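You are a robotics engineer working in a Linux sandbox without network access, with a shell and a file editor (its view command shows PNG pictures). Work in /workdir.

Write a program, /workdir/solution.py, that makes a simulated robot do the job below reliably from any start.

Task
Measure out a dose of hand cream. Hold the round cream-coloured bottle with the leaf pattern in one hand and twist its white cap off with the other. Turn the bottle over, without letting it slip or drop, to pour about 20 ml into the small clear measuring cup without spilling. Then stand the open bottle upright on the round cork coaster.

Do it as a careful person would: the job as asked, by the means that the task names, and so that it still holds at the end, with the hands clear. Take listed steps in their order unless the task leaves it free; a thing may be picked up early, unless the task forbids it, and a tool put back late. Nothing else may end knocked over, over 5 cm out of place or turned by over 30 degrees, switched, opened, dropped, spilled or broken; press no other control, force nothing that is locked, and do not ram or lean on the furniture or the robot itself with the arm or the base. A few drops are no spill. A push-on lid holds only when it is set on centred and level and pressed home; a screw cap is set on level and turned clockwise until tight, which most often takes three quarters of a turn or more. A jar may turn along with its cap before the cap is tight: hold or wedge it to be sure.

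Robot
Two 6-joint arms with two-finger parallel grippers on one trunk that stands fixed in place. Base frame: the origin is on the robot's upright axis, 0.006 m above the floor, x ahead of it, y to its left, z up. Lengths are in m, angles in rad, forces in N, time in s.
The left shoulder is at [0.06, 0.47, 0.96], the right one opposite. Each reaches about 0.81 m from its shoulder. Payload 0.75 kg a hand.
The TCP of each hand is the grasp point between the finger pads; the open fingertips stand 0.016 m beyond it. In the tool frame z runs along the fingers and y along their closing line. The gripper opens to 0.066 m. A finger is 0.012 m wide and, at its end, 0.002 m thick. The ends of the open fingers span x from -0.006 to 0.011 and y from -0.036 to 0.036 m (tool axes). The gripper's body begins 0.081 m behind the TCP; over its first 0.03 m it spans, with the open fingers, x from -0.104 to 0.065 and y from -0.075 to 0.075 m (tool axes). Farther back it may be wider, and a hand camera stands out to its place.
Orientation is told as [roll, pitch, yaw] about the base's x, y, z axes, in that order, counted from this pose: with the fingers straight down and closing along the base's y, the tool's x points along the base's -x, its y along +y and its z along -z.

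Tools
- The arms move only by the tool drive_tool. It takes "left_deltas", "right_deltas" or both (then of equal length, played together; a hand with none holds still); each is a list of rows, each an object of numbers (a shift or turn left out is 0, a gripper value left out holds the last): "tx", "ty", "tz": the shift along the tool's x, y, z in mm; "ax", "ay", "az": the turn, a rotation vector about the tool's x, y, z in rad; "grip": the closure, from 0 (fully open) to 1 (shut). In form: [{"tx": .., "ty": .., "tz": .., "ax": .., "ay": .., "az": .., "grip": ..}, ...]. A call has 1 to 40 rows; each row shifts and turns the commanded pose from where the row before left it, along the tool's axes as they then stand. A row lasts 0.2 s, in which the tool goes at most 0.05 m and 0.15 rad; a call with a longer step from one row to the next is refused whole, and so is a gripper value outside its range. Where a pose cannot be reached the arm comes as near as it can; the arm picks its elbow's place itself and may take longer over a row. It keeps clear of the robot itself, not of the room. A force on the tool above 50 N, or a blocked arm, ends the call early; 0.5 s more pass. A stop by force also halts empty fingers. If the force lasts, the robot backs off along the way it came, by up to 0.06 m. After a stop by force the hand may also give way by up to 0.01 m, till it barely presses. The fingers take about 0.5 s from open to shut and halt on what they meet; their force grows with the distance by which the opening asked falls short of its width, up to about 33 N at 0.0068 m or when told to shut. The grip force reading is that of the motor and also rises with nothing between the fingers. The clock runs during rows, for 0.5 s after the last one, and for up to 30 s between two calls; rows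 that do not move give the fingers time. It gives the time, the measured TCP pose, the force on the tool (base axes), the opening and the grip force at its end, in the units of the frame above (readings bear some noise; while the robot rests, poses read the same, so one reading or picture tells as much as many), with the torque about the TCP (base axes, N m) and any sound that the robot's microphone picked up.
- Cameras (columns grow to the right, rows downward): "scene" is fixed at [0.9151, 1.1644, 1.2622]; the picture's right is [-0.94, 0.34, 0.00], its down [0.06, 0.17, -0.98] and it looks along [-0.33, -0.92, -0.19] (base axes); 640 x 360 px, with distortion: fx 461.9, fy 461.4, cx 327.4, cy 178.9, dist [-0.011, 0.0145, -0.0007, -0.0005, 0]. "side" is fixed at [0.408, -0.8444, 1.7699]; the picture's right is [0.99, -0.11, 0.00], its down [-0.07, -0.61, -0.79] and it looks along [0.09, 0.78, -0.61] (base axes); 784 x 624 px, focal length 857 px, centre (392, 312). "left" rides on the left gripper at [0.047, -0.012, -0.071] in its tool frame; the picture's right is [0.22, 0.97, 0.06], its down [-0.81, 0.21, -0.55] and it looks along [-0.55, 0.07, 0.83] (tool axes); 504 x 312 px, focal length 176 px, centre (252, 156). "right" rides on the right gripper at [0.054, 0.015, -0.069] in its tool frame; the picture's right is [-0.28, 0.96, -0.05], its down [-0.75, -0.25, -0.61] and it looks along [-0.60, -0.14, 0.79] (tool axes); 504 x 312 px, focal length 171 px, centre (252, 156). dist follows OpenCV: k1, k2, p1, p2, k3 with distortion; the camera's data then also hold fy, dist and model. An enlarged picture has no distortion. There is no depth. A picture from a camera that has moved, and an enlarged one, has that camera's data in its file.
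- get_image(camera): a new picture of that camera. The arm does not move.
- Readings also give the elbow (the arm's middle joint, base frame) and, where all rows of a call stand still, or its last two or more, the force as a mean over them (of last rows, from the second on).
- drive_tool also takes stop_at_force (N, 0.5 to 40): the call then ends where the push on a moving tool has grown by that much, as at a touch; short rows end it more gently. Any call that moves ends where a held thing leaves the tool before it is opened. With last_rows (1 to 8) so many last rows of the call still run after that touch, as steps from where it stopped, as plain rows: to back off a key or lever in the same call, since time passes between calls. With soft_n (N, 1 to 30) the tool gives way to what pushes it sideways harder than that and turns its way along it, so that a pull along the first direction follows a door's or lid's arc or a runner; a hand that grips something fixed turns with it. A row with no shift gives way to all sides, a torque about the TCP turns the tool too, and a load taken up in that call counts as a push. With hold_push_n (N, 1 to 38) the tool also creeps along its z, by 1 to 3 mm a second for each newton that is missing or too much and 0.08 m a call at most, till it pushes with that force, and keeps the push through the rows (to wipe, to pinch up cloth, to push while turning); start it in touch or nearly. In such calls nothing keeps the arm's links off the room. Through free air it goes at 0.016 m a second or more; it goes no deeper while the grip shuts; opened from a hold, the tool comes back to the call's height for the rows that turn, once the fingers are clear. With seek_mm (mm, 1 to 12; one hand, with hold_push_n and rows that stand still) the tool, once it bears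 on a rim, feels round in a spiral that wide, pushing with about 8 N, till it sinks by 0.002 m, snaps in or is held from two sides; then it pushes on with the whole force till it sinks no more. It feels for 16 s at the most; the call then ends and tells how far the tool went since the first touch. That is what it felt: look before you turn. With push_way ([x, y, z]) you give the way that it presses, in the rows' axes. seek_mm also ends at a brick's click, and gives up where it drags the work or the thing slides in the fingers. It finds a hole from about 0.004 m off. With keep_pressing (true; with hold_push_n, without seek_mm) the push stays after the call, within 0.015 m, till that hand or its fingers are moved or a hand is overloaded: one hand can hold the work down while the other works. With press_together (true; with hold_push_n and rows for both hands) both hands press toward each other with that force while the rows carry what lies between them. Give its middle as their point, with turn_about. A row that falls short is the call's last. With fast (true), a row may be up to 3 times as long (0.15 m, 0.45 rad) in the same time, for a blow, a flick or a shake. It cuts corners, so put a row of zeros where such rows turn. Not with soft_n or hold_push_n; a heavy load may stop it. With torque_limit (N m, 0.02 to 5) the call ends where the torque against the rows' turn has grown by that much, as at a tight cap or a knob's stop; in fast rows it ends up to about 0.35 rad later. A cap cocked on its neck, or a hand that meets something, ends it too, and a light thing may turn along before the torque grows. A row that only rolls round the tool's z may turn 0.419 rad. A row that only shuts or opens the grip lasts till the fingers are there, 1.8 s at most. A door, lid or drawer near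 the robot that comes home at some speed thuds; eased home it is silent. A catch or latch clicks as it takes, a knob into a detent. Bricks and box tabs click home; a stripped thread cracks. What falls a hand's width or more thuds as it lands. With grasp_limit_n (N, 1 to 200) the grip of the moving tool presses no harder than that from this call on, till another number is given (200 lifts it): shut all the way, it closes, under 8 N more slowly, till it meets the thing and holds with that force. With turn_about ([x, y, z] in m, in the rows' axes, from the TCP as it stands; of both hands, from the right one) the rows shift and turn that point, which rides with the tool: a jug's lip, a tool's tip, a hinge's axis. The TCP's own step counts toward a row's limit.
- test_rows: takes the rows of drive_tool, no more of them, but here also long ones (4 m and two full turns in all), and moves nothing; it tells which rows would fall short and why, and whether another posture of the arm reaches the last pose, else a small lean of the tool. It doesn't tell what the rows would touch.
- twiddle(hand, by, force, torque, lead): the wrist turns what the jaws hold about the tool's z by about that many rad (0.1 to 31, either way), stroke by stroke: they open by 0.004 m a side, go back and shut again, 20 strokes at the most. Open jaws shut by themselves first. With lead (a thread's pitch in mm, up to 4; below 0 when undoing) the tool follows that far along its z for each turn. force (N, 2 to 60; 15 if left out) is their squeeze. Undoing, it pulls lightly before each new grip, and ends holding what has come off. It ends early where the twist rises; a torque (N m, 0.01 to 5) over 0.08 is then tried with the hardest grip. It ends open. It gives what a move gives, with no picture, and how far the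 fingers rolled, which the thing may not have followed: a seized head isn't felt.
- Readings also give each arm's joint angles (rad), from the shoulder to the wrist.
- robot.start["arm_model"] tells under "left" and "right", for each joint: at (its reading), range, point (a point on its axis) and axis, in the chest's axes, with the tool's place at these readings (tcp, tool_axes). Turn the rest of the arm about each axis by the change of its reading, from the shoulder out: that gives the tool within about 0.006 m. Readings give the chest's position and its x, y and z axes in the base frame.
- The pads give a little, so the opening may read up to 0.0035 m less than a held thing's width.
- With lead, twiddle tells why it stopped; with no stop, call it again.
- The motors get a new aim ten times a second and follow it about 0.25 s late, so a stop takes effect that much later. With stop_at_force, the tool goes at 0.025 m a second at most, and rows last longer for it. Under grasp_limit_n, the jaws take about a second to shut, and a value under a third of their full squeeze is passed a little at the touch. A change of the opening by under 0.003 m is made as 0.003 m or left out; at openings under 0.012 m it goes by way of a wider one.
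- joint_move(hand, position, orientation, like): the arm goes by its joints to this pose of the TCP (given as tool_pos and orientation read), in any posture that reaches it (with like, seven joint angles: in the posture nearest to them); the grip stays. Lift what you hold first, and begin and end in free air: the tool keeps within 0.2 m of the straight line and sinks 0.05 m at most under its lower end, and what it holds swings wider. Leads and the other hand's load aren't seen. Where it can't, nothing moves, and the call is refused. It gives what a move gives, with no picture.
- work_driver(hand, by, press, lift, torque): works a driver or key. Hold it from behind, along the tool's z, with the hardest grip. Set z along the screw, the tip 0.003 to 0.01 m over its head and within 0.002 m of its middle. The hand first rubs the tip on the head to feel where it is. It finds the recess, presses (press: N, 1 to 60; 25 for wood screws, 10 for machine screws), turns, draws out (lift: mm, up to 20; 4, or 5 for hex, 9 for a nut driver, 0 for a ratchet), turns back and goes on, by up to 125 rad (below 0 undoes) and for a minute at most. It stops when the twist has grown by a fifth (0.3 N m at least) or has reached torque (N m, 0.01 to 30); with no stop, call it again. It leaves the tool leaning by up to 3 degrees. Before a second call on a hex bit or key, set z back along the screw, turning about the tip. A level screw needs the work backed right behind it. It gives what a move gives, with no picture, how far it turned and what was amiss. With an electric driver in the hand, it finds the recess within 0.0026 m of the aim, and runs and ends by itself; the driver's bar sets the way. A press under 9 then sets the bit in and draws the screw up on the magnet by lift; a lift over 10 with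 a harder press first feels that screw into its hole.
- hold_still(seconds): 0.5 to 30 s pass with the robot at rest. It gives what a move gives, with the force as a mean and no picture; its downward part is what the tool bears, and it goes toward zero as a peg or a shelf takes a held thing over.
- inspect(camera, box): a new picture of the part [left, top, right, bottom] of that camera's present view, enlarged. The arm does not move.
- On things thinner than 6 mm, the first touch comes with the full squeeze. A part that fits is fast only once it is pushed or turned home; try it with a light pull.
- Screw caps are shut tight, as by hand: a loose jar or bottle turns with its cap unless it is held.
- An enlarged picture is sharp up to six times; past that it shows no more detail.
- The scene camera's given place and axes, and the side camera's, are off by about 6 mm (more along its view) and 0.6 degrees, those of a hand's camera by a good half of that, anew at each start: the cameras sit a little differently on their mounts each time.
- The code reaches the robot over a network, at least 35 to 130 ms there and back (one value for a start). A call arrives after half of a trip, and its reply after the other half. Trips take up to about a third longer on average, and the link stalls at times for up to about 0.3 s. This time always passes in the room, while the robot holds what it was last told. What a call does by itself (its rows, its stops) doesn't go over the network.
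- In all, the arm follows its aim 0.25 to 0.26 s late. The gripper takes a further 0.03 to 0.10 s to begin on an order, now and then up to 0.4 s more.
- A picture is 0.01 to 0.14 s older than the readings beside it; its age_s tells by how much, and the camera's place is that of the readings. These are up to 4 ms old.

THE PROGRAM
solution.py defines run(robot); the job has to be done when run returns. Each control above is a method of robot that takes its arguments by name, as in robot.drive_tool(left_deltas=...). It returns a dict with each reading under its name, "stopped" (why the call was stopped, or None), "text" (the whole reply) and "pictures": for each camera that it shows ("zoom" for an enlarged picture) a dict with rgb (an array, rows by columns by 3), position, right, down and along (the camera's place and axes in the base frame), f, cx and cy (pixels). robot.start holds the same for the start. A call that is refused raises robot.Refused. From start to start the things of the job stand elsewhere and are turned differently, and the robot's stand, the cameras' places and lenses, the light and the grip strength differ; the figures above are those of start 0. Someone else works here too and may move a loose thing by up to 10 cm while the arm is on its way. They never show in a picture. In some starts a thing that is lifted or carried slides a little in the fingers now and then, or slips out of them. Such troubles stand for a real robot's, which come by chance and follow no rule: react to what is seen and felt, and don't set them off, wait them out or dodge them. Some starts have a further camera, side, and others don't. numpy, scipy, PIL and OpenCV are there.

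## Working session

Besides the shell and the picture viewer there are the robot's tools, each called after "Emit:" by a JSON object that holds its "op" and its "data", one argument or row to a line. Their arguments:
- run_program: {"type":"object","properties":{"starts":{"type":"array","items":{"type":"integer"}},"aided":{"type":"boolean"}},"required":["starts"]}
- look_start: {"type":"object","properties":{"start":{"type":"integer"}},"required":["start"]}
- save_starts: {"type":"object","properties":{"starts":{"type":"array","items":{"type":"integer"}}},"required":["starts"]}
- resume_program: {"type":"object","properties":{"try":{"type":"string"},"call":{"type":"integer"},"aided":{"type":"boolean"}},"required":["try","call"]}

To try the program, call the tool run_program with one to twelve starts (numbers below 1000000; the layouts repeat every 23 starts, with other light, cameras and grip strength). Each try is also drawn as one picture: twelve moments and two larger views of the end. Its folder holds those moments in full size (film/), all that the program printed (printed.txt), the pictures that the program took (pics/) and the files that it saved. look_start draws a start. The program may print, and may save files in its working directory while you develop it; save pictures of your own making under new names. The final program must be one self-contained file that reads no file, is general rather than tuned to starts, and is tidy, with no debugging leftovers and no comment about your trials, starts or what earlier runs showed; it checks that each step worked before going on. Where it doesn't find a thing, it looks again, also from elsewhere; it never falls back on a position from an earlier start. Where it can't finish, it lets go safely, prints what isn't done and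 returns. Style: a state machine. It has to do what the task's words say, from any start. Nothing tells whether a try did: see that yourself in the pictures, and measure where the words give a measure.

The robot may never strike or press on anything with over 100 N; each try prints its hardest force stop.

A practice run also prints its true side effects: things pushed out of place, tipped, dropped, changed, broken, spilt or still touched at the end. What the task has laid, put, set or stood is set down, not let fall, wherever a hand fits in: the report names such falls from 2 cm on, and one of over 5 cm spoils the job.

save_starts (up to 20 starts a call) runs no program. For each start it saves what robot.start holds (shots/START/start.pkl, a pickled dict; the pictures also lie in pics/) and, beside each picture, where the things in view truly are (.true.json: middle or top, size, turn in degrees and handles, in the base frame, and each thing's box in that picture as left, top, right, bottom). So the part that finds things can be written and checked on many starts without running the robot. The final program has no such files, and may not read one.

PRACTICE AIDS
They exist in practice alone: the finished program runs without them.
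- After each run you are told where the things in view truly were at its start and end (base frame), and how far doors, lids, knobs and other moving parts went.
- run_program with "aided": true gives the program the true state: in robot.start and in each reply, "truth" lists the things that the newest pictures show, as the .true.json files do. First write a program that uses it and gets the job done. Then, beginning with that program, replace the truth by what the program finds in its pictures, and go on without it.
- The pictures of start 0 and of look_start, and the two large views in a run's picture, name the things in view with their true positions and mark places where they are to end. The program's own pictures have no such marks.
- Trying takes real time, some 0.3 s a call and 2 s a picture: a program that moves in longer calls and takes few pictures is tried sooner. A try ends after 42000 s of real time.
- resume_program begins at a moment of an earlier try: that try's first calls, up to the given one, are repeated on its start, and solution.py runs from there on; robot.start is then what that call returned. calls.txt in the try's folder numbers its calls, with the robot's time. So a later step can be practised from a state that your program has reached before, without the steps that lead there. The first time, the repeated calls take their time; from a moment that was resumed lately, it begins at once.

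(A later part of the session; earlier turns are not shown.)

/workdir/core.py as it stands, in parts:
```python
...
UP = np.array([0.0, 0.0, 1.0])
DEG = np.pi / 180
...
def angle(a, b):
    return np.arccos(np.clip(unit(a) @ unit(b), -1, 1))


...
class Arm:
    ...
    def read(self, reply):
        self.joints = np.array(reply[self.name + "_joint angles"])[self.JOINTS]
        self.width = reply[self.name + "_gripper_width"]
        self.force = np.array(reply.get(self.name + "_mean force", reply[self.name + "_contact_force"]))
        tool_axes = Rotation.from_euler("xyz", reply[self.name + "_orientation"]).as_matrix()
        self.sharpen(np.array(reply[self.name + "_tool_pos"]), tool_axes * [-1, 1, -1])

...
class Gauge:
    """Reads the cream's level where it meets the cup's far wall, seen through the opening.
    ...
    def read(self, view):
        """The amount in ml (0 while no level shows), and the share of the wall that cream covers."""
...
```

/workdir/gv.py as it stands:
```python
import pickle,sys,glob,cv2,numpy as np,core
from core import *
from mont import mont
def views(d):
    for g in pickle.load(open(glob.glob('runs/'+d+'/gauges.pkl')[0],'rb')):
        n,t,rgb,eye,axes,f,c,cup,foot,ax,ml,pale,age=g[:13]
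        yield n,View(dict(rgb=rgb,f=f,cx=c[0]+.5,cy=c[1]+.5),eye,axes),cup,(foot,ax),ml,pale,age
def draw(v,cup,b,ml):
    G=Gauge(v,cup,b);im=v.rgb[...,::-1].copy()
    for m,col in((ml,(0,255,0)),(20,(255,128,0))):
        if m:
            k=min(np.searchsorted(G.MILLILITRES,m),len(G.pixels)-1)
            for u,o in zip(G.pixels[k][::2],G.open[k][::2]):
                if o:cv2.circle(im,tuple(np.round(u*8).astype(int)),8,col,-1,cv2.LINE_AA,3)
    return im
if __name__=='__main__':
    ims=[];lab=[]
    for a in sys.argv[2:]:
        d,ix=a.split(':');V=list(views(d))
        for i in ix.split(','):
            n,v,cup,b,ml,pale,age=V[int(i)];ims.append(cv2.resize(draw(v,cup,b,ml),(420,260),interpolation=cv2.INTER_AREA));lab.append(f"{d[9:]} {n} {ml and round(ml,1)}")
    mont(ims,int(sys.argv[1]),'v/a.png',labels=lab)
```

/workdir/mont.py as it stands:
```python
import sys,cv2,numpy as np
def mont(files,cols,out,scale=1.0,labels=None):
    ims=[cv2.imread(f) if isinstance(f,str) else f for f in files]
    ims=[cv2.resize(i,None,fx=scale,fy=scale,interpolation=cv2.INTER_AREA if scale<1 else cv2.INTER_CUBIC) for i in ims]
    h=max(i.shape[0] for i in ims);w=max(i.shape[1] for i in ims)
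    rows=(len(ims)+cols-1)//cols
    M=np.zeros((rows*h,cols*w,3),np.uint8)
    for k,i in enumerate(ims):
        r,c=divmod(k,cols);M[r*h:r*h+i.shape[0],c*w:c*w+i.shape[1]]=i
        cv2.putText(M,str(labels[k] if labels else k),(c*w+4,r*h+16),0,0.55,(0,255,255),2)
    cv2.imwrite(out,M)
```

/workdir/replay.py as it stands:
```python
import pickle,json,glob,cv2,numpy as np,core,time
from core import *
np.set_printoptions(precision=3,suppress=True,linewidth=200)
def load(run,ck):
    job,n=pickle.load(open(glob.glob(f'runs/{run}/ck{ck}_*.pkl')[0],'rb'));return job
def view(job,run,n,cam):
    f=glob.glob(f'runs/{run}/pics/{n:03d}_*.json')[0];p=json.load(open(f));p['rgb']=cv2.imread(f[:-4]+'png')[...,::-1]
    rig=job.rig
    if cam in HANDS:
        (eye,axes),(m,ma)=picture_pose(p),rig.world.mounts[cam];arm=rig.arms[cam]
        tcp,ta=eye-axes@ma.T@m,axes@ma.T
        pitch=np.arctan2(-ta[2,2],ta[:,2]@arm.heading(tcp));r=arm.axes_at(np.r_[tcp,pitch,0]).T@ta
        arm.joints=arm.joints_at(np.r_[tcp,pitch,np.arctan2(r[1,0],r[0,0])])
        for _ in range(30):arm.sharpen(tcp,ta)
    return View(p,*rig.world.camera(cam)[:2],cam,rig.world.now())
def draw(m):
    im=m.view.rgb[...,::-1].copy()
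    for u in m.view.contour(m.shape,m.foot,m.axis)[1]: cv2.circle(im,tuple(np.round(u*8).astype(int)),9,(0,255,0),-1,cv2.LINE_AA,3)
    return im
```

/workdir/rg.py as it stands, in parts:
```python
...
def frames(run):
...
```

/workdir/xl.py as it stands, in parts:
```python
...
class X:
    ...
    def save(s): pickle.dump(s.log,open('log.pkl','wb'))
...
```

Emit:
{"op": "run_program", "data": {
  "starts": [4600,4602,4604,4605,4607,4608,4609,4610]
}}

```text
start 4600: the program ran to its end; ended at 215 s after 199 calls; force stops 0; side effects: none; picture: runs/046_start4600/film.png
truly, at the start (base frame, m): hand cream bottle middle [0.597, -0.02, 0.958], turned -32.0 degrees; measuring cup middle [0.708, -0.122, 0.902], turned 44.0 degrees; cork coaster middle [0.662, 0.238, 0.877], turned -142.0 degrees; lid middle [0.597, -0.02, 1.038], turned -32.0 degrees
truly, at the end (base frame, m): hand cream bottle middle [0.662, 0.237, 0.963], turned -11.0 degrees; measuring cup middle [0.708, -0.122, 0.902], turned 44.0 degrees; cork coaster middle [0.662, 0.238, 0.877], turned -142.0 degrees
truly, parts that move: third sideboard drawer slides from 0 (shut) to 288 (open) mm: 0 at the start, 0 to 0 on the way, 0 at the end; second sideboard drawer slides from 0 (shut) to 288 (open) mm: 0 at the start, 0 to 0 on the way, 0 at the end; first sideboard drawer slides from 0 (shut) to 288 (open) mm: 0 at the start, 0 to 0 on the way, 0 at the end; radio volume knob turns from 0 (shut) to 270 (open) degrees: 0 at the start, 0 to 0 on the way, 0 at the end
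The cup holds 18.9 ml.

start 4602: the program ran to its end; ended at 193 s after 179 calls; force stops 0; side effects: none; picture: runs/046_start4602/film.png
truly, at the start (base frame, m): hand cream bottle middle [0.463, -0.482, 0.963], turned 91.0 degrees; measuring cup middle [0.756, -0.508, 0.906], turned 55.0 degrees; cork coaster middle [0.558, -0.392, 0.881], turned -101.0 degrees; lid middle [0.463, -0.482, 1.042], turned 91.0 degrees; rechargeable lantern middle [0.484, 0.249, 0.994], turned -40.0 degrees; lantern switch middle [0.452, 0.211, 0.914], turned to -7.0 degrees (shut -7.0, open 7.0)
truly, at the end (base frame, m): hand cream bottle middle [0.559, -0.391, 0.967], turned 102.0 degrees; measuring cup middle [0.756, -0.508, 0.906], turned 55.0 degrees; cork coaster middle [0.559, -0.392, 0.881], turned -101.0 degrees; rechargeable lantern middle [0.484, 0.249, 0.994], turned -40.0 degrees
truly, parts that move: lantern switch turns from -7 (shut) to 7 (open) degrees: -7 at the start, -7 to -7 on the way, -7 at the end; second sideboard drawer slides from 0 (shut) to 288 (open) mm: 0 at the start, 0 to 0 on the way, 0 at the end; third sideboard drawer slides from 0 (shut) to 288 (open) mm: 0 at the start, 0 to 0 on the way, 0 at the end; first sideboard drawer slides from 0 (shut) to 288 (open) mm: 0 at the start, 0 to 0 on the way, 0 at the end
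The cup holds 20.2 ml.

start 4604: the program ran to its end; ended at 206 s after 201 calls; force stops 0; side effects: none; picture: runs/046_start4604/film.png
truly, at the start (base frame, m): hand cream bottle middle [0.589, -0.041, 0.963], turned -74.0 degrees; measuring cup middle [0.602, -0.164, 0.907], turned -97.0 degrees; cork coaster middle [0.665, 0.179, 0.881], turned 38.0 degrees; lid middle [0.589, -0.041, 1.042], turned -74.0 degrees
truly, at the end (base frame, m): hand cream bottle middle [0.668, 0.179, 0.968], turned -45.0 degrees; measuring cup middle [0.602, -0.164, 0.907], turned -97.0 degrees; cork coaster middle [0.668, 0.179, 0.881], turned 38.0 degrees; rechargeable lantern middle [0.478, 0.581, 0.994], turned -127.0 degrees; lid middle [0.437, 0.163, 0.887], turned 118.0 degrees
truly, parts that move: second sideboard drawer slides from 0 (shut) to 288 (open) mm: 0 at the start, 0 to 0 on the way, 0 at the end; third sideboard drawer slides from 0 (shut) to 288 (open) mm: 0 at the start, 0 to 0 on the way, 0 at the end; first sideboard drawer slides from 0 (shut) to 288 (open) mm: 0 at the start, 0 to 0 on the way, 0 at the end; lantern switch turns from -7 (shut) to 7 (open) degrees: -7 at the start, -7 to -7 on the way, -7 at the end
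The cup holds 19.0 ml.

start 4605: the program ran to its end; ended at 179 s after 188 calls; force stops 0; side effects: none; picture: runs/046_start4605/film.png
truly, at the start (base frame, m): hand cream bottle middle [0.625, -0.26, 0.963], turned 53.0 degrees; measuring cup middle [0.757, -0.367, 0.907], turned -131.0 degrees; cork coaster middle [0.602, -0.125, 0.881], turned 111.0 degrees; rechargeable lantern middle [0.522, 0.377, 0.994], turned -100.0 degrees; lid middle [0.625, -0.26, 1.042], turned 53.0 degrees
truly, at the end (base frame, m): hand cream bottle middle [0.603, -0.125, 0.968], turned 64.0 degrees; measuring cup middle [0.757, -0.367, 0.907], turned -131.0 degrees; cork coaster middle [0.603, -0.125, 0.881], turned 111.0 degrees; rechargeable lantern middle [0.522, 0.377, 0.994], turned -100.0 degrees; lid middle [0.442, 0.156, 0.887], turned -101.0 degrees; lantern switch middle [0.474, 0.386, 0.914], turned to -7.0 degrees (shut -7.0, open 7.0)
truly, parts that move: lantern switch turns from -7 (shut) to 7 (open) degrees: -7 at the start, -7 to -7 on the way, -7 at the end; second sideboard drawer slides from 0 (shut) to 288 (open) mm: 0 at the start, 0 to 0 on the way, 0 at the end; third sideboard drawer slides from 0 (shut) to 288 (open) mm: 0 at the start, 0 to 0 on the way, 0 at the end; first sideboard drawer slides from 0 (shut) to 288 (open) mm: 0 at the start, 0 to 0 on the way, 0 at the end
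The cup holds 20.2 ml.

start 4607: the program ran to its end; ended at 175 s after 164 calls; force stops 0; side effects: none; picture: runs/046_start4607/film.png
truly, at the start (base frame, m): hand cream bottle middle [0.434, -0.044, 0.96], turned 22.0 degrees; measuring cup middle [0.741, -0.198, 0.903], turned 148.0 degrees; cork coaster middle [0.545, 0.021, 0.878], turned 15.0 degrees; lid middle [0.434, -0.044, 1.039], turned 22.0 degrees
truly, at the end (base frame, m): hand cream bottle middle [0.544, 0.022, 0.964], turned 19.0 degrees; measuring cup middle [0.741, -0.198, 0.903], turned 148.0 degrees; cork coaster middle [0.545, 0.021, 0.878], turned 15.0 degrees; lid middle [0.434, 0.162, 0.884], turned -156.0 degrees
truly, parts that move: second sideboard drawer slides from 0 (shut) to 288 (open) mm: 0 at the start, 0 to 0 on the way, 0 at the end; third sideboard drawer slides from 0 (shut) to 288 (open) mm: 0 at the start, 0 to 0 on the way, 0 at the end; first sideboard drawer slides from 0 (shut) to 288 (open) mm: 0 at the start, 0 to 0 on the way, 0 at the end; radio volume knob turns from 0 (shut) to 270 (open) degrees: 0 at the start, 0 to 0 on the way, 0 at the end; radio tuning knob turns from 0 (shut) to 270 (open) degrees: 0 at the start, 0 to 0 on the way, 0 at the end
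The cup holds 20.9 ml.

start 4608: the program ran to its end; ended at 218 s after 195 calls; force stops 0; side effects: none; picture: runs/046_start4608/film.png
truly, at the start (base frame, m): hand cream bottle middle [0.616, 0.055, 0.958], turned -168.0 degrees; measuring cup middle [0.593, -0.271, 0.902], turned 9.0 degrees; cork coaster middle [0.577, 0.204, 0.877], turned 0.0 degrees; lid middle [0.616, 0.055, 1.038], turned -168.0 degrees
truly, at the end (base frame, m): hand cream bottle middle [0.578, 0.204, 0.963], turned -154.0 degrees; measuring cup middle [0.593, -0.271, 0.902], turned 9.0 degrees; cork coaster middle [0.578, 0.203, 0.876], turned 0.0 degrees; lid middle [0.447, 0.156, 0.882], turned 18.0 degrees
truly, parts that move: second sideboard drawer slides from 0 (shut) to 288 (open) mm: 0 at the start, 0 to 0 on the way, 0 at the end; third sideboard drawer slides from 0 (shut) to 288 (open) mm: 0 at the start, 0 to 0 on the way, 0 at the end; first sideboard drawer slides from 0 (shut) to 288 (open) mm: 0 at the start, 0 to 0 on the way, 0 at the end; radio volume knob turns from 0 (shut) to 270 (open) degrees: 0 at the start, 0 to 0 on the way, 0 at the end; radio tuning knob turns from 0 (shut) to 270 (open) degrees: 0 at the start, 0 to 0 on the way, 0 at the end
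The cup holds 24.2 ml, which is too much.

start 4609: the program ran to its end; ended at 189 s after 201 calls; force stops 0; side effects: none; picture: runs/046_start4609/film.png
truly, at the start (base frame, m): hand cream bottle middle [0.488, 0.115, 0.96], turned 118.0 degrees; measuring cup middle [0.572, -0.042, 0.904], turned 96.0 degrees; cork coaster middle [0.685, 0.077, 0.879], turned -97.0 degrees; lid middle [0.488, 0.115, 1.04], turned 118.0 degrees
truly, at the end (base frame, m): hand cream bottle middle [0.689, 0.082, 0.965], turned 126.0 degrees; measuring cup middle [0.572, -0.042, 0.904], turned 96.0 degrees; cork coaster middle [0.685, 0.077, 0.879], turned -97.0 degrees; lid middle [0.496, -0.243, 0.884], turned -115.0 degrees
truly, parts that move: second sideboard drawer slides from 0 (shut) to 288 (open) mm: 0 at the start, 0 to 0 on the way, 0 at the end; third sideboard drawer slides from 0 (shut) to 288 (open) mm: 0 at the start, 0 to 0 on the way, 0 at the end; radio volume knob turns from 0 (shut) to 270 (open) degrees: 0 at the start, 0 to 0 on the way, 0 at the end; radio tuning knob turns from 0 (shut) to 270 (open) degrees: 0 at the start, 0 to 0 on the way, 0 at the end
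The cup holds 19.6 ml.

start 4610: the program ran to its end; ended at 179 s after 181 calls; force stops 0; side effects: none; picture: runs/046_start4610/film.png
truly, at the start (base frame, m): hand cream bottle middle [0.613, -0.099, 0.955], turned 132.0 degrees; measuring cup middle [0.58, -0.368, 0.898], turned -69.0 degrees; cork coaster middle [0.521, 0.116, 0.873], turned 141.0 degrees; rechargeable lantern middle [0.523, 0.533, 0.986], turned -131.0 degrees; lantern switch middle [0.486, 0.565, 0.906], turned to -7.0 degrees (shut -7.0, open 7.0); lid middle [0.613, -0.099, 1.034], turned 132.0 degrees
truly, at the end (base frame, m): hand cream bottle middle [0.522, 0.118, 0.959], turned 150.0 degrees; measuring cup middle [0.58, -0.368, 0.898], turned -69.0 degrees; cork coaster middle [0.521, 0.116, 0.873], turned 141.0 degrees; lid middle [0.467, 0.217, 0.879], turned -26.0 degrees
truly, parts that move: lantern switch turns from -7 (shut) to 7 (open) degrees: -7 at the start, -7 to -7 on the way, -7 at the end; second sideboard drawer slides from 0 (shut) to 288 (open) mm: 0 at the start, 0 to 0 on the way, 0 at the end; third sideboard drawer slides from 0 (shut) to 288 (open) mm: 0 at the start, 0 to 0 on the way, 0 at the end; first sideboard drawer slides from 0 (shut) to 288 (open) mm: 0 at the start, 0 to 0 on the way, 0 at the end; radio volume knob turns from 0 (shut) to 270 (open) degrees: 0 at the start, 0 to 0 on the way, 0 at the end; radio tuning knob turns from 0 (shut) to 270 (open) degrees: 0 at the start, 0 to 0 on the way, 0 at the end
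The cup holds 19.4 ml.
```

```bash
cd /workdir && cmp solution.py final_v4.py && echo same && ls | head -100 && ls runs 2>/dev/null | tail -20; cat ser.py; cat rg.py; cat sv.py
```

```text
same
__pycache__
bad.sh
cal_done
cl.py
core.py
dbg.py
dev_cal.py
dev_exp.py
dev_f.py
dev_full.py
dev_inj.py
dev_nopour.py
dev_top.py
ed.py
ev.sh
f0.txt
f1.txt
fake.py
final_v1.py
final_v2.py
final_v3.py
final_v4.py
g0.txt
g1.txt
gl.py
gv.py
inj.json
job.pkl
mont.py
pc.py
pics
replay.py
rg.py
rs.py
runs
sd.py
ser.py
ser2.py
ser3.py
ser4.py
ser5.py
series.pkl
shots
showlog.py
sol_v1.py
solution.py
sp.py
src
start0
sv.py
t10.py
t11.py
t12.py
t13.py
t14.py
t15.py
t16.py
t17.py
t18.py
t19.py
t2.py
t20.py
t21.py
t22.py
t23.py
t24.py
t25.py
t26.py
t27.py
t28.py
t29.py
t3.py
t30.py
t31.py
t32.py
t33.py
t34.py
t35.py
t36.py
t37.py
t38.py
t39.py
t4.py
t40.py
t41.py
t42.py
t43.py
t44.py
t5.py
t6.py
t7.py
t8.py
t9.py
tab.py
top.py
v
vis.py
ws.py
xl.py
044_start3457
044_start3461
044_start3462
044_start3468
044_start3471
045_start2312
045_start4601
045_start4603
045_start4606
045_start4611
045_start4617
045_start4620
046_start4600
046_start4602
046_start4604
046_start4605
046_start4607
046_start4608
046_start4609
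046_start4610
from gv import *
out={}
for d in sorted(glob.glob('runs/03[0-9]*/gauges.pkl')+glob.glob('runs/02[6-8]*/gauges.pkl')):
    run=d.split('/')[1]
    if 'dev_cal' in open(f'runs/{run}/solution.py').read()[:200]:pass
    T={int(l.split()[0]):float(l.split()[1]) for l in open(f'runs/{run}/calls.txt') if l[0].isdigit()}
    S=[]
    for n,v,cup,b,ml,pale,age in views(run):
        try:a,c=Gauge(v,cup,b).read(v)
        except Trouble:a,c=0,0
        S.append([n,0,angle(b[1],UP)/DEG,a,c])
    G=pickle.load(open(d,'rb'))
    for s,g in zip(S,G): s[1]=g[1] if run[:3]>='033' else T.get(g[0],0)
    out[run]=np.array(S)
pickle.dump(out,open('series.pkl','wb'))
"""rebuilds the gauge frames of a run from its pictures"""
from rs import *
import replay
def frames(run):
    J=survey(run);rig=J.rig;out=[];cup=J.things.foot('cup');T=[l.split() for l in open(f'runs/{run}/calls.txt') if l[0].isdigit()]
    T=[float(l[1]) for l in T if l[3] in('inspect','get_image')];F=[x for x in sorted(glob.glob(f'runs/{run}/pics/*.json')) if not x.split('/')[-1].startswith('000')];assert len(T)==len(F)
    for t,x in zip(T,F):
        p=json.load(open(x));eye,axes=picture_pose(p);n=int(x.split('/')[-1][:3])
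        if t<100 or 'zoom' not in x or norm(eye-cup)>.27:continue
        for h in HANDS:
            ta=axes@rig.world.mounts[h][1].T
            if abs(ta[:,2]@skew(UP)@rig.arms[h].heading(eye-ta@rig.world.mounts[h][0]))<.04 and ta[2,0]>-.8:break
        else:continue
        rig.arms[h].loaded=True;v=replay.view(J,run,n,h);b=rig.world.pose(rig.world.held(h,*planned_hold(FLAT)))[:2]
        sh=PartlyHidden(Rim(CUP),OPENED,b);m=v.fit(sh,*v.search(sh,cup,UP,.012),.01)
        out.append((n,t,v,m,b))
    pickle.dump([(n,t,v.rgb,v.eye,v.axes,v.f,v.centre,m.foot,*b,0.,0,0) for n,t,v,m,b in out],open(f'runs/{run}/gauges.pkl','wb'))
    return out
if __name__=='__main__':
  for run in sys.argv[1:]:
    print('\n##',run,end=' ');lo=[];lt=0;Fr=frames(run)
    for i,(n,t,v,m,b) in enumerate(Fr):
        try:a,c=Gauge(v,m.foot,b).read(v)
        except Trouble:a,c=0,0
        px=v.contour(m.shape,m.foot,m.axis)[1];px=.7*px+.3*v.project(m.foot+m.axis*.027);hu=v.sample(v.tints,px)[v.inside(px),:2]
        lo.append((m.share,m.seen,*np.median(hu,0)));tl=angle(b[1],UP)/DEG
        if not m.holds(.4):print(f'[FAIL {n} {np.round(lo[-1],2)}]',end=' ')
        elif (a or c>.02) and (t-lt>.35 or i+1==len(Fr) or Fr[i+1][1]-t>.6):lt=t;print(f'{tl:.0f}°{t%100:.1f}:'+(f'{a:.1f}' if a else f'c{c*100:.0f}'),end=' ')
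    print('min',np.min(lo,0).round(2))
import pickle,sys,numpy as np
D=pickle.load(open('/workdir/series.pkl','rb'))
for a in sys.argv[1:]:
  for run,S in D.items():
    if not run.endswith('start'+a):continue
    k=np.where((S[:,2]>95)&((S[:,3]>0)|(S[:,4]>.025)))[0][0]
    print('##',run[:3],a,*[f"{S[i,1]-S[k,1]:.2f}"+(f"({S[i,2]:.1f}°)" if abs(S[i,2]-S[i-1,2])>.15 or i<=k else '')+(f":{S[i,3]:.1f}" if S[i,3] else f":c{S[i,4]*100:.0f}") for i in range(k-4,len(S))])
```

```bash
cd /workdir && cat src/j_pour.py
```

```text
# ---------------------------------------------------------------------------- pouring

DOSE_ML = 20.0


class Pourer:
    """Rolls the bottle over about its mouth, watching the level with the same hand's camera."""
    SAFE_TILT, FIRST_TILT, LAST_TILT = 58 * DEG, 100 * DEG, 145 * DEG
    # What still arrives after the picture that ends a pour: the neck's content, and some more flow.
    AFTERFLOW_ML, AFTERFLOW_S = 3.5, 0.48
    USUAL_ML_PER_S = 7.0
    STREAM_ML = DOSE_ML - 1  # the stream is aimed short, as only too little can be put right

    def __init__(self, hand):
        self.hand, self.name = hand, hand.name
        self.rig, self.world, self.things = hand.rig, hand.world, hand.things
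        self.pitch = None
        self.tilt = self.FIRST_TILT  # kept just short of where cream runs freely
        self.pours = 0

    def plan(self):
        """Chooses the pitch of the fingers. Returns whether the cup is in reach."""
        for self.pitch in np.array([19, 15, 10]) * DEG:
            stances = self.peeking(), self.stance(self.SAFE_TILT), self.stance(120 * DEG)
            if all(map(self.hand.reaches, stances)):
                return True
        return False

    def hold(self):
        ready = self.hand.arm.loaded and self.hand.pitch == FLAT
        return self.hand.hold() if ready else planned_hold(FLAT)

    def goal(self, tilt):
        """The mouth over the cup, high enough for the bottle's foot and for a view of the level."""
        foot, axis = self.hold()
        height = max(0.108, OPENED.height * np.cos(tilt) + 0.06)
        return foot + axis * OPENED.height, self.things.foot("cup") + UP * height, None, None

    def stance(self, tilt):
        goal, axis = self.goal(tilt), self.hold()[1]

        def axes(pitch, roll):
            return self.rig.tool_at(self.name, np.r_[goal[1], pitch, roll])[1]

        pitch = 2 * self.pitch + np.arcsin(axes(self.pitch, 0)[2, 2])
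        rolls = -SIDE[self.name] * np.arange(30, 171, 20) * DEG
        roll = np.interp(tilt, [angle(axes(pitch, roll) @ axis, UP) for roll in rolls], rolls)
        return self.rig.stance_for(self.name, goal, pitch, roll)

    def peeking(self):
        """The stance at which the camera looks down into the cup, past the half-tilted bottle."""
        (eye, axes), (foot, axis) = self.world.mounts[self.name], self.hold()
        for aside in np.arange(0.75, 1.2, 0.02):
            sight = axes @ unit(np.array([aside * SIDE[self.name], -0.3, 1]))
            if abs(unit(np.cross(sight, axis)) @ (foot - eye)) > OPENED.radius + 0.014:
                break
        goal = eye + 0.2 * sight, self.things.foot("cup") + UP * CUP.height / 2, None, None
        return self.rig.stance_for(self.name, goal, self.pitch + 10 * DEG, -SIDE[self.name] * 58 * DEG)

    def gauge(self):
        """The amount in the cup, and the share of its wall that cream covers."""
        cup, bottle = self.things.foot("cup"), self.world.pose(self.things.places["bottle"])[:2]
        shape = PartlyHidden(Rim(CUP), OPENED, bottle)
        points = CUP.outline(self.rig.lens(self.name).eye, cup + 0.005 * UP, UP)[0]
        points = np.vstack([points[points[:, 2] > cup[2] + 0.03], cup + 0.1 * UP])
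        for _ in range(3):
            view = self.rig.zoom(self.name, points, 0.005)
            match = view and view.fit(shape, *view.search(shape, cup, UP, 0.008), 0.01)
            if match and match.holds(0.2, share=0.45) and view.apart(match.foot, cup) < 0.012:
                return Gauge(view, match.foot, bottle).read(view)
        raise Moved("cup")

    def measure(self):
        """The amount in the cup, from a clear view with the cream at rest."""
        self.hand.travel(self.peeking())
        if not self.things.confirm("cup", self.name):
            raise Moved("cup")
        return self.gauge()[0]

    def line_up(self):
        """Brings the mouth of the half-tilted bottle over the cup."""
        self.hand.travel(self.stance(self.SAFE_TILT))
        if not self.hand.check_hold(looks=3):
            raise Trouble("the bottle is not seen in the hand")
        self.rig.settle(self.name, self.goal(self.SAFE_TILT), 0.006, tries=2)

    def cut_off(self, dip=()):
        """Rolls the bottle back briskly, after a row at each tilt of a dip, and lets its lip drain."""
        now = angle(self.world.pose(self.things.places["bottle"])[1], UP)
        lag, last = self.hand.arm.aim - self.stance(now), np.r_[now, dip][-1]
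        back = np.linspace(last, self.SAFE_TILT, int(abs(last - self.SAFE_TILT) / 0.33) + 2)[1:]
        way = [self.stance(tilt) + lag for tilt in dip]
        way += [self.stance(tilt) + lag + [0, 0, 0.022, 0, 0] for tilt in back]
        if self.rig.drive(self.name, way + way[-1:] * 3, fast=True):
            self.rig.move(self.name, np.r_[self.hand.arm.aim[:4], way[-1][4]], spin=1.6, fast=True)
            raise Trouble("the arm was stopped while rolling the bottle back")

    def tilt_on(self, degrees):
        self.tilt += degrees * DEG
        if self.tilt > self.LAST_TILT:
            raise Trouble("too little cream comes out")
        return self.stance(self.tilt)

    def dose(self):
        """Pours, measures and tops up till the cup holds the dose. Returns the amount."""
        amount = self.measure()
        while amount < DOSE_ML - 1.5:
            if amount < 0.4 * DOSE_ML and self.pours < 3:
                amount = self.pour()
            elif amount:
                amount = self.top_up(amount)
            else:
                raise Trouble("no cream shows in the cup")
        return amount

    def pour(self):
        """Pours the dose in one stream. Returns the amount in the cup."""
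        self.line_up()
        try:
            self.let_flow(*self.start_flow())
        finally:
            self.tilt = max(self.tilt - 2 * DEG, self.FIRST_TILT)
            self.cut_off()
        self.pours += 1
        return self.measure()

    def start_flow(self):
        """Tilts on slowly till cream runs. Returns the amount seen then, and the time a picture takes.

        Pictures carry no clock, but each step is 0.7 s of motion and two such trips to the robot.
        """
        times, covers, running = [], [], False
        while not running:
            self.rig.go(self.name, self.tilt_on(0.9), spin=0.7)
            amount, covered = self.gauge()
            times.append(self.rig.time)
            covers.append(covered)
            running = amount > 0 or covered > np.median(covers) + 0.025
        trips = np.r_[0.13, (np.diff(times) - 0.7) / 2]
        return amount, max(trips[trips < np.median(trips) + 0.06].mean(), 0.05)

    def let_flow(self, amount, trip):
        """Returns when what is still to come will make up the dose, or if no level shows."""
        clock = tilted = seen = self.rig.time
        onset, readings = clock - 0.6, []
        while clock < seen + (1 if readings else 4):
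            if amount:
                readings, seen = [r for r in readings if r[0] > clock - 1.1] + [(clock, amount)], clock
                times, amounts = np.transpose(readings)
                rise = stats.theilslopes(amounts, times)[0] if len(readings) > 2 else self.USUAL_ML_PER_S
                rate = np.clip(max(rise, amount / (clock - onset)), 2, 14)
                if amount + self.AFTERFLOW_ML + (self.AFTERFLOW_S + trip / 2) * rate >= self.STREAM_ML:
                    return
                if rise < 1 and clock > tilted + 2:
                    self.rig.go(self.name, self.tilt_on(1.5))
                    clock = tilted = seen = self.rig.time
            amount, clock = self.gauge()[0], clock + trip

    def top_up(self, amount):
        """Dips the mouth for a moment, and suits the next dip to what came. Returns the new amount."""
        self.line_up()
        try:
            self.rig.go(self.name, self.stance(self.FIRST_TILT - 4 * DEG), spin=0.7)
            self.gauge()
        except Trouble:
            self.cut_off()
            raise
        self.cut_off([*np.linspace(self.FIRST_TILT, self.tilt, 3)] + [self.tilt] * 4)
        added = self.measure() - amount
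        wanted = min(DOSE_ML - amount - added, 4)
        self.tilt_on(np.clip(0.4 * (wanted - added), -2, 1.2))
        return amount + added
```

Emit:
{"op": "save_starts", "data": {
  "starts": [4600,4601,4602,4603,4604,4605,4606,4607,4608,4609,4610,4611,4617,4620]
}}

```text
shots/4600: start.pkl, pics/000_scene.true.json, pics/000_right.true.json, pics/000_left.true.json, pics/000_side.true.json
shots/4601: start.pkl, pics/000_scene.true.json, pics/000_right.true.json, pics/000_left.true.json, pics/000_side.true.json
shots/4602: start.pkl, pics/000_scene.true.json, pics/000_right.true.json, pics/000_left.true.json, pics/000_side.true.json
shots/4603: start.pkl, pics/000_scene.true.json, pics/000_right.true.json, pics/000_left.true.json, pics/000_side.true.json
shots/4604: start.pkl, pics/000_scene.true.json, pics/000_right.true.json, pics/000_left.true.json, pics/000_side.true.json
shots/4605: start.pkl, pics/000_scene.true.json, pics/000_right.true.json, pics/000_left.true.json, pics/000_side.true.json
shots/4606: start.pkl, pics/000_scene.true.json, pics/000_right.true.json, pics/000_left.true.json, pics/000_side.true.json
shots/4607: start.pkl, pics/000_scene.true.json, pics/000_right.true.json, pics/000_left.true.json, pics/000_side.true.json
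shots/4608: start.pkl, pics/000_scene.true.json, pics/000_right.true.json, pics/000_left.true.json, pics/000_side.true.json
shots/4609: start.pkl, pics/000_scene.true.json, pics/000_right.true.json, pics/000_left.true.json, pics/000_side.true.json
shots/4610: start.pkl, pics/000_scene.true.json, pics/000_right.true.json, pics/000_left.true.json, pics/000_side.true.json
shots/4611: start.pkl, pics/000_scene.true.json, pics/000_right.true.json, pics/000_left.true.json, pics/000_side.true.json
shots/4617: start.pkl, pics/000_scene.true.json, pics/000_right.true.json, pics/000_left.true.json, pics/000_side.true.json
shots/4620: start.pkl, pics/000_scene.true.json, pics/000_right.true.json, pics/000_left.true.json, pics/000_side.true.json
```

```bash
cd /workdir && cat runs/046_start4608/printed.txt | tail; cat cl.py; wc -l runs/046_start4608/calls.txt
```

```text
The cup holds 24.2 ml, which is too much.
import sys
L=[l.split() for l in open('runs/'+sys.argv[1]+'/calls.txt') if l[0].isdigit()];lo,hi=map(int,sys.argv[2:4])
print(*[f"{l[0]}{l[3][0]}{float(l[1])-float(p[1]):.1f}" for p,l in zip(L,L[1:]) if lo<=int(l[0])<=hi])
195 runs/046_start4608/calls.txt
```

```bash
cd /workdir && cmp solution.py final_v4.py && echo same; timeout 550 python rg.py 046_start4608; python cl.py 046_start4608 90 195
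```

```text
same

## 046_start4608 115°54.9:c18 115°55.4:c18 115°55.8:c26 115°56.2:11.5 115°56.3:12.8 59°60.1:24.3 59°60.3:24.2 min [0.87 0.87 0.02 0.07]
90d1.2 91d2.2 92d6.4 93d3.1 94d4.2 95d1.7 96d1.2 97d1.4 98d2.0 99d1.4 100d4.3 101d3.6 102i0.1 103i0.3 104d1.7 105i0.1 106i0.3 107i0.2 108d2.1 109i0.1 110d0.9 111i0.1 112d0.9 113i0.1 114d0.9 115i0.2 116d0.8 117i0.1 118d0.8 119i0.2 120d0.8 121i0.1 122d0.9 123i0.1 124d0.9 125i0.2 126d0.8 127i0.1 128d0.9 129i0.1 130d0.9 131i0.1 132d0.9 133i0.1 134d0.8 135i0.1 136d1.1 137i0.1 138d0.8 139i0.1 140i0.2 141i0.1 142i0.2 143i0.1 144i0.2 145i0.1 146i0.2 147i0.2 148i0.1 149d2.1 150d1.5 151i0.2 152i0.2 153d1.6 154d3.3 155i0.1 156i0.2 157d1.6 158d1.2 159d1.2 160d1.2 161d1.2 162d2.3 163d2.1 164d5.0 165d4.2 166i0.1 167d2.3 168i0.2 169d0.9 170d1.4 171i0.1 172d1.3 173d1.3 174d1.4 175d2.2 176d1.5 177i0.2 178i0.1 179d2.9 180i0.1 181i0.3 182i0.2 183i0.2 184d2.0 185d1.2 186d1.2 187d1.2 188d1.2 189d1.4 190d2.3 191d4.0 192i0.1 193i0.3 194i0.2 195i0.3
```

```bash
cd /workdir && cat gv.py | head -40; cat src/f_gauge.py; sed -n 135,152p runs/046_start4608/calls.txt | cut -c1-120
```

```text
import pickle,sys,glob,cv2,numpy as np,core
from core import *
from mont import mont
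def views(d):
    for g in pickle.load(open(glob.glob('runs/'+d+'/gauges.pkl')[0],'rb')):
        n,t,rgb,eye,axes,f,c,cup,foot,ax,ml,pale,age=g[:13]
        yield n,View(dict(rgb=rgb,f=f,cx=c[0]+.5,cy=c[1]+.5),eye,axes),cup,(foot,ax),ml,pale,age
def draw(v,cup,b,ml):
    G=Gauge(v,cup,b);im=v.rgb[...,::-1].copy()
    for m,col in((ml,(0,255,0)),(20,(255,128,0))):
        if m:
            k=min(np.searchsorted(G.MILLILITRES,m),len(G.pixels)-1)
            for u,o in zip(G.pixels[k][::2],G.open[k][::2]):
                if o:cv2.circle(im,tuple(np.round(u*8).astype(int)),8,col,-1,cv2.LINE_AA,3)
    return im
if __name__=='__main__':
    ims=[];lab=[]
    for a in sys.argv[2:]:
        d,ix=a.split(':');V=list(views(d))
        for i in ix.split(','):
            n,v,cup,b,ml,pale,age=V[int(i)];ims.append(cv2.resize(draw(v,cup,b,ml),(420,260),interpolation=cv2.INTER_AREA));lab.append(f"{d[9:]} {n} {ml and round(ml,1)}")
    mont(ims,int(sys.argv[1]),'v/a.png',labels=lab)


# ---------------------------------------------------------------------------- the level in the cup

class Gauge:
    """Reads the cream's level where it meets the cup's far wall, seen through the opening.

    The clear wall has a pink tinge, which the cream lacks.
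    """
    HEIGHTS = np.arange(0.0085, 0.0525, 0.00025)
    RADII = 0.01635 + 0.137 * (HEIGHTS - HEIGHTS[0])  # of the cream's rounded edge, just inside the wall
    MILLILITRES = np.cumsum(np.pi * (RADII + 0.0006) ** 2 * np.gradient(HEIGHTS)) * 1e6
    RIM_RADIUS = 0.0218

    def __init__(self, lens, cup, bottle):
        away = unit((cup - lens.eye) * [1, 1, 0])
        turns = np.linspace(-1.25, 1.25, 41)
        spokes = np.outer(np.cos(turns), away) + np.outer(np.sin(turns), skew(UP) @ away)
        wall = cup + self.HEIGHTS[:, None, None] * UP + self.RADII[:, None, None] * spokes
        rays = lens.eye - wall
        at_rim = wall + rays * ((cup[2] + CUP.height - wall[..., 2]) / rays[..., 2])[..., None]
        on_the_way = wall[::4, :, None] + rays[::4, :, None] * np.linspace(0.1, 0.8, 30)[:, None]
        hidden = OPENED.contains(on_the_way, *bottle, margin=0.005).any(-1).repeat(4, 0)
        self.pixels = lens.project(wall)
        self.open = (norm((at_rim - cup)[..., :2]) < self.RIM_RADIUS) & lens.inside(self.pixels) & ~hidden

    def read(self, view):
        """The amount in ml (0 while no level shows), and the share of the wall that cream covers."""
        if self.open.sum() < 400:
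            raise Trouble("the inside of the cup is hidden")
        tints = view.sample(cv2.GaussianBlur(view.tints, (0, 0), 1.4), self.pixels)
        red, yellow, light = np.moveaxis(tints, -1, 0)
        finger = self.open & (light < np.percentile(light[self.open], 70) - 0.8)
        shown = self.open & ~ndimage.maximum_filter(finger, (13, 3))
        pink, magenta = 0.7 * red - 0.3 * yellow, 0.45 * red - 0.55 * yellow
        cream = ((pink < np.percentile(pink[shown], 75) - 0.045)
                 & (magenta < np.percentile(magenta[shown], 75) - 0.024))
        lower = shown & (self.HEIGHTS[:, None] < 0.04)
        return self.amount(pink, shown), np.sum(cream & lower) / max(lower.sum(), 1)

    def amount(self, pink, shown):
        """Finds the line across the wall above which it turns sharply pinker."""
        telling = shown[10:] & shown[:-10]
        step = (pink[10:] - pink[:-10]) * telling
        step = ndimage.uniform_filter1d(step, 5, axis=0)
        near = np.clip(ndimage.maximum_filter1d(step, 7, axis=0), 0, 0.06)
        columns = np.arange(step.shape[1])
        slants = np.outer(np.linspace(-0.7, 0.7, 11), columns - columns.mean()).round().astype(int)
        lines = np.clip(np.arange(len(step))[:, None, None] + slants, 4, len(step) - 5)
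        lines = lines.reshape(-1, len(columns))
        line = lines[np.argmax(np.sum(near[lines, columns] ** 2, axis=1))]
        wet = near[line, columns] > 0.028
        if wet.sum() < max(9, 0.55 * telling[line, columns].sum()):
            return 0.0
        peaks = line - 4 + step[line + np.arange(-4, 5)[:, None], columns].argmax(0)
        return self.MILLILITRES[5 + peaks[wet]].mean()
135 152.8 s inspect
136 153.9 s drive_tool
137 154.0 s inspect
138 154.8 s drive_tool
139 154.9 s inspect
140 155.1 s inspect
141 155.2 s inspect
142 155.4 s inspect
143 155.5 s inspect
144 155.7 s inspect
145 155.8 s inspect
146 156.0 s inspect
147 156.2 s inspect
148 156.3 s inspect
149 158.4 s drive_tool
150 159.9 s drive_tool
151 160.1 s inspect
152 160.3 s inspect
```

```bash
cd /workdir && cat > ser6.py <<'E'
from gv import *
import os,rg
from multiprocessing import Pool
def one(run):
    f=f'runs/{run}/series.npy'
    if os.path.exists(f):return run,np.load(f)
    try:
        if not os.path.exists(f'runs/{run}/gauges.pkl'):rg.frames(run)
    except Exception as e:return run,None
    S=[]
    G=pickle.load(open(f'runs/{run}/gauges.pkl','rb'))
    for g,(n,v,cup,b,ml,pale,age) in zip(G,views(run)):
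        try:a,c=Gauge(v,cup,b).read(v)
        except Trouble:a,c=0,0
        S.append([n,g[1],angle(b[1],UP)/DEG,a,c])
    np.save(f,np.array(S));return run,np.array(S)
if __name__=='__main__':
    runs=[r.split('/')[1] for a in sys.argv[1:] for r in sorted(glob.glob('runs/'+a))]
    with Pool(4) as p:
        for run,S in p.imap(one,runs):
            if S is None or not len(S):print('##',run,'none');continue
            k=np.where((S[:,2]>95)&((S[:,3]>0)|(S[:,4]>.025)))[0][0]
            print('##',run,*[f"{S[i,1]-S[k,1]:.1f}"+(f"({S[i,2]:.1f}°)" if abs(S[i,2]-S[i-1,2])>.15 or i<=k else '')+(f":{S[i,3]:.1f}" if S[i,3] else f":c{S[i,4]*100:.0f}") for i in range(k-4,len(S))],flush=True)
E
nproc; timeout 570 python ser6.py '046*' '045*'
```

```text
2
## 046_start4600 -3.8(114.0°):c0 -2.8(114.8°):c0 -1.9(115.9°):c0 -1.0(116.4°):c0 0.0(117.6°):c5 0.2:c11 0.3:c21 0.4:c25 0.6:7.5 0.7:8.3 0.8:9.4 1.0:9.7 1.1:11.1 1.3:11.9 1.4:12.7 5.8(55.5°):19.1 6.0:19.0
## 046_start4602 -3.5(112.0°):c0 -2.6(112.7°):c0 -1.8(114.0°):c0 -0.9(115.0°):c0 0.0(115.3°):5.5 0.0:6.7 0.1:6.8 0.2:8.8 0.3:9.1 0.4:9.8 3.9(54.4°):18.3 4.0:18.1 8.3(95.3°):16.7 12.9(54.4°):20.5 13.1:20.5
## 046_start4604 -3.6(110.8°):c0 -2.7(112.2°):c0 -1.8(112.7°):c0 -0.9(113.8°):c0 0.0(114.5°):3.2 0.2:4.0 0.3:4.2 0.4:6.5 0.5:7.4 0.6:8.3 0.7:9.3 0.9:9.6 1.0:10.1 1.1:10.8 1.2:11.5 4.8(57.2°):19.3 4.9:18.9
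## 046_start4605 -4.2(105.4°):c0 -3.2(106.7°):c0 -2.2(107.3°):c0 -0.9(108.7°):c0 0.0(109.3°):c5 0.1:c0 0.2:c15 0.4:c0 0.5:c9 0.6:c6 0.7:c18 0.8:c0 0.9:c6 1.1:c0 1.2:c0 1.3:c0 1.4:c0 1.5:c2 1.6:c1 1.8:c15 1.9:2.1 2.0:2.3 2.1:3.2 2.2:4.0 2.3:5.4 2.5:5.5 2.6:6.4 2.7:6.9 2.8:7.8 3.0:8.0 3.1:9.6 3.2:9.9 3.3:9.9 3.4:10.9 3.5:11.3 3.6:11.8 3.8:12.3 3.9:12.6 4.0:13.2 4.1:13.3 4.3:14.0 8.0(60.6°):20.3 8.2:20.2
## 046_start4607 -3.9(112.7°):c0 -3.0(113.1°):c0 -2.2(114.1°):c0 -0.9(114.9°):c2 0.0(116.2°):10.8 4.2(60.0°):21.1 4.4:20.9
## 046_start4608 -4.0(110.9°):c0 -3.0(111.5°):c0 -2.1(112.6°):c0 -0.9(113.3°):c0 0.0(114.7°):c18 0.2:c14 0.3:c15 0.5:c18 0.6:c19 0.8:c23 0.9:c26 1.1:8.9 1.3:11.5 1.4:12.8 5.2(59.3°):24.3 5.4:24.2
## 046_start4609 -3.7(111.3°):c0 -2.8(112.1°):c0 -1.9(112.8°):c0 -1.1(114.3°):c0 0.0(114.8°):c18 0.1:c16 0.2:c13 0.3:c7 0.3:c21 0.4:c8 0.5:c31 0.6:c14 0.7:c32 0.8:6.4 0.9:4.2 1.0:7.6 1.1:8.2 1.2:9.1 1.3:9.6 1.4:11.4 1.4:11.4 1.6:12.5 5.2(56.7°):17.7 5.3:17.8 9.8(96.1°):17.0 14.9(56.8°):20.2 15.1:20.2 15.3:c0
## 046_start4610 -3.7(113.1°):c0 -2.7(114.1°):c0 -1.8(114.7°):c0 -0.9(115.7°):c1 0.0(116.6°):c9 0.1:c13 0.2:c14 0.3:c10 0.4:c9 0.5:c17 0.6:c27 0.7:8.8 0.8:c37 0.9:9.2 1.1:10.1 1.2:10.5 1.3:11.1 1.4:11.4 1.5:12.0 1.6:12.3 1.7:12.8 5.4(62.3°):19.4 5.6:19.3
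## 045_start2312 -4.5(107.0°):c0 -3.4(107.5°):c0 -2.4(108.3°):c0 -1.4(109.7°):c0 0.0(110.5°):c8 0.2:c15 0.3:c4 0.5:c9 0.7:c8 0.8:2.8 1.0:4.4 1.1:6.0 1.3:6.4 1.5:8.3 1.6:9.8 1.8:9.5 2.0:10.5 2.1:11.8 2.3:12.5 6.8(58.3°):21.8 7.0:21.4
## 045_start4601 -4.3(111.9°):c0 -3.1(112.7°):c0 -2.0(113.8°):c0 -1.0(114.3°):c0 0.0(115.8°):c5 0.2:c15 0.3:c1 0.5:c5 0.6:c15 0.8:c12 1.0:8.9 1.1:10.6 1.3:11.9 4.7(57.0°):22.1 5.0:21.9
## 045_start4603 -4.0(112.9°):c0 -2.9(113.5°):c0 -2.0(114.2°):c0 -1.1(115.6°):c0 0.0(116.6°):c9 0.1:6.3 0.2:6.5 0.3:7.9 0.4:9.8 4.0(55.3°):20.2 4.2:19.8
## 045_start4606 -3.7(112.6°):c0 -2.8(113.3°):c0 -1.9(114.3°):c0 -1.0(115.3°):c0 0.0(116.1°):c20 0.1:2.8 0.2:5.2 0.3:6.2 0.4:7.1 0.6:9.5 4.1(51.3°):20.1 4.3:20.1 4.6:c0
## 045_start4611 -3.7(113.4°):c0 -2.7(114.0°):c0 -1.8(115.4°):c0 -0.9(116.1°):c0 0.0(117.1°):c23 0.1:c12 0.2:c21 0.3:c15 0.4:c4 0.5:c12 0.6:c7 0.7:c18 0.9:c15 1.0:c10 1.1:4.6 1.2:5.1 1.3:5.8 1.4:9.6 1.5:10.3 6.3(57.8°):18.3 6.4:18.4 6.7:c0
## 045_start4617 -3.8(110.6°):c0 -2.9(111.3°):c0 -1.8(113.2°):c0 -0.9(113.4°):c0 0.0(114.7°):c6 0.9(115.0°):c19 1.0:7.8 1.1:8.7 1.2:10.1 1.3:10.6 1.5:11.6 5.0(60.1°):19.5 5.2:19.5
## 045_start4620 -4.1(105.7°):c0 -3.1(106.5°):c0 -2.1(107.6°):c0 -1.1(108.4°):c0 0.0(109.4°):c13 0.1:c14 0.3:c5 0.4:c0 0.6:c0 0.8:c3 0.9:c4 1.1:c23 1.4:5.3 1.5:5.6 1.7:6.9 1.9:7.7 2.0:8.9 2.2:9.9 2.3:11.3 2.5:11.9 2.6:12.0 2.8:12.7 2.9:13.1 6.4(53.1°):18.8 6.6:18.9
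```

```bash
cd /workdir && cat ser5.py; ls runs | grep '^04[0-4]' | tr '\n' ' '; echo; for r in $(ls runs | grep '^04[0-4]'); do s=${r##*start}; [ -d shots/$s ] || echo -n "$s "; done; echo; python -c "
import pickle;D=pickle.load(open('series.pkl','rb'));print(len(D),*[k[:3]+':'+k[9:] for k in D])"
```

```text
from ser4 import *
def sim(a0=3.7,b=.45,first=True,lead=None,half=0,hi=16,nmin=2,shrink=0):
    out=[]
    for p in P:
        R=[];t=p['t'];stop=None
        for i,a in enumerate(p['a']):
            ck=i*p['trip']
            if not a or (i==0 and not first):continue
            R=[r for r in R if r[0]>ck-1.1]+[(ck,a)];T,A=np.transpose(R)
            r=stats.theilslopes(A,T)[0] if len(R)>nmin else 5
            if lead:r=max(r,a/(ck+lead))
            pred=a+a0+(b+half*p['trip'])*np.clip(r,2,hi)
            if pred>=20:stop=i;break
        out.append(p['fin']+20-pred+p['r']*p['trip']/2 if stop is None else p['fin']-p['r']*(t[-1]-t[stop]))
    return np.array(out)
fast=np.array([p['r']>8.5 for p in P])
for k in (dict(first=False),dict(),dict(lead=.6),dict(lead=.6,half=.5),dict(lead=.4,half=.5),dict(lead=.5,half=.5,b=.5,a0=3.4),dict(lead=.5,half=.5,b=.55,a0=3.2,hi=14),dict(lead=.5,half=1,b=.55,a0=3,hi=13),dict(lead=.5,half=1,b=.6,a0=2.8,hi=12)):
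    o=sim(**k);print(k,o.mean().round(1),o.std().round(2),'fast',o[fast].mean().round(1),np.sort(o)[[0,1,2,3,-5,-4,-3,-2,-1]].round(1),'<18:',(o<18).sum())
print([(P[i]['run'],float(o[i].round(1))) for i in np.argsort(o)[[0,1,2,-3,-2,-1]]])
040_start2312 040_start2313 040_start2314 040_start2315 042_start2312 043_start2312 044_start2312 044_start3450 044_start3452 044_start3457 044_start3461 044_start3462 044_start3468 044_start3471 
2313 2315 3450 3452 3457 3461 3462 3468 3471 
73 026:233 026:234 026:240 026:245 026:247 026:251 026:252 026:7 027:233 027:240 027:241 027:242 027:250 027:7 028:233 028:299 028:300 028:301 028:302 028:304 028:305 028:7 030:145 030:300 030:302 030:305 030:307 030:308 030:310 030:99 031:300 031:302 031:305 031:309 031:311 031:312 031:313 031:99 032:314 032:315 032:316 032:317 032:318 032:319 032:320 032:321 033:1012 033:1013 033:1014 033:1015 033:1017 033:1019 033:1020 033:1021 033:1022 033:1023 034:1024 034:1025 034:1026 034:1027 034:1028 034:1029 034:1030 034:1031 034:1033 034:1041 036:123457 036:20011 036:310007 036:4242 036:50321 036:654321 036:7919
```

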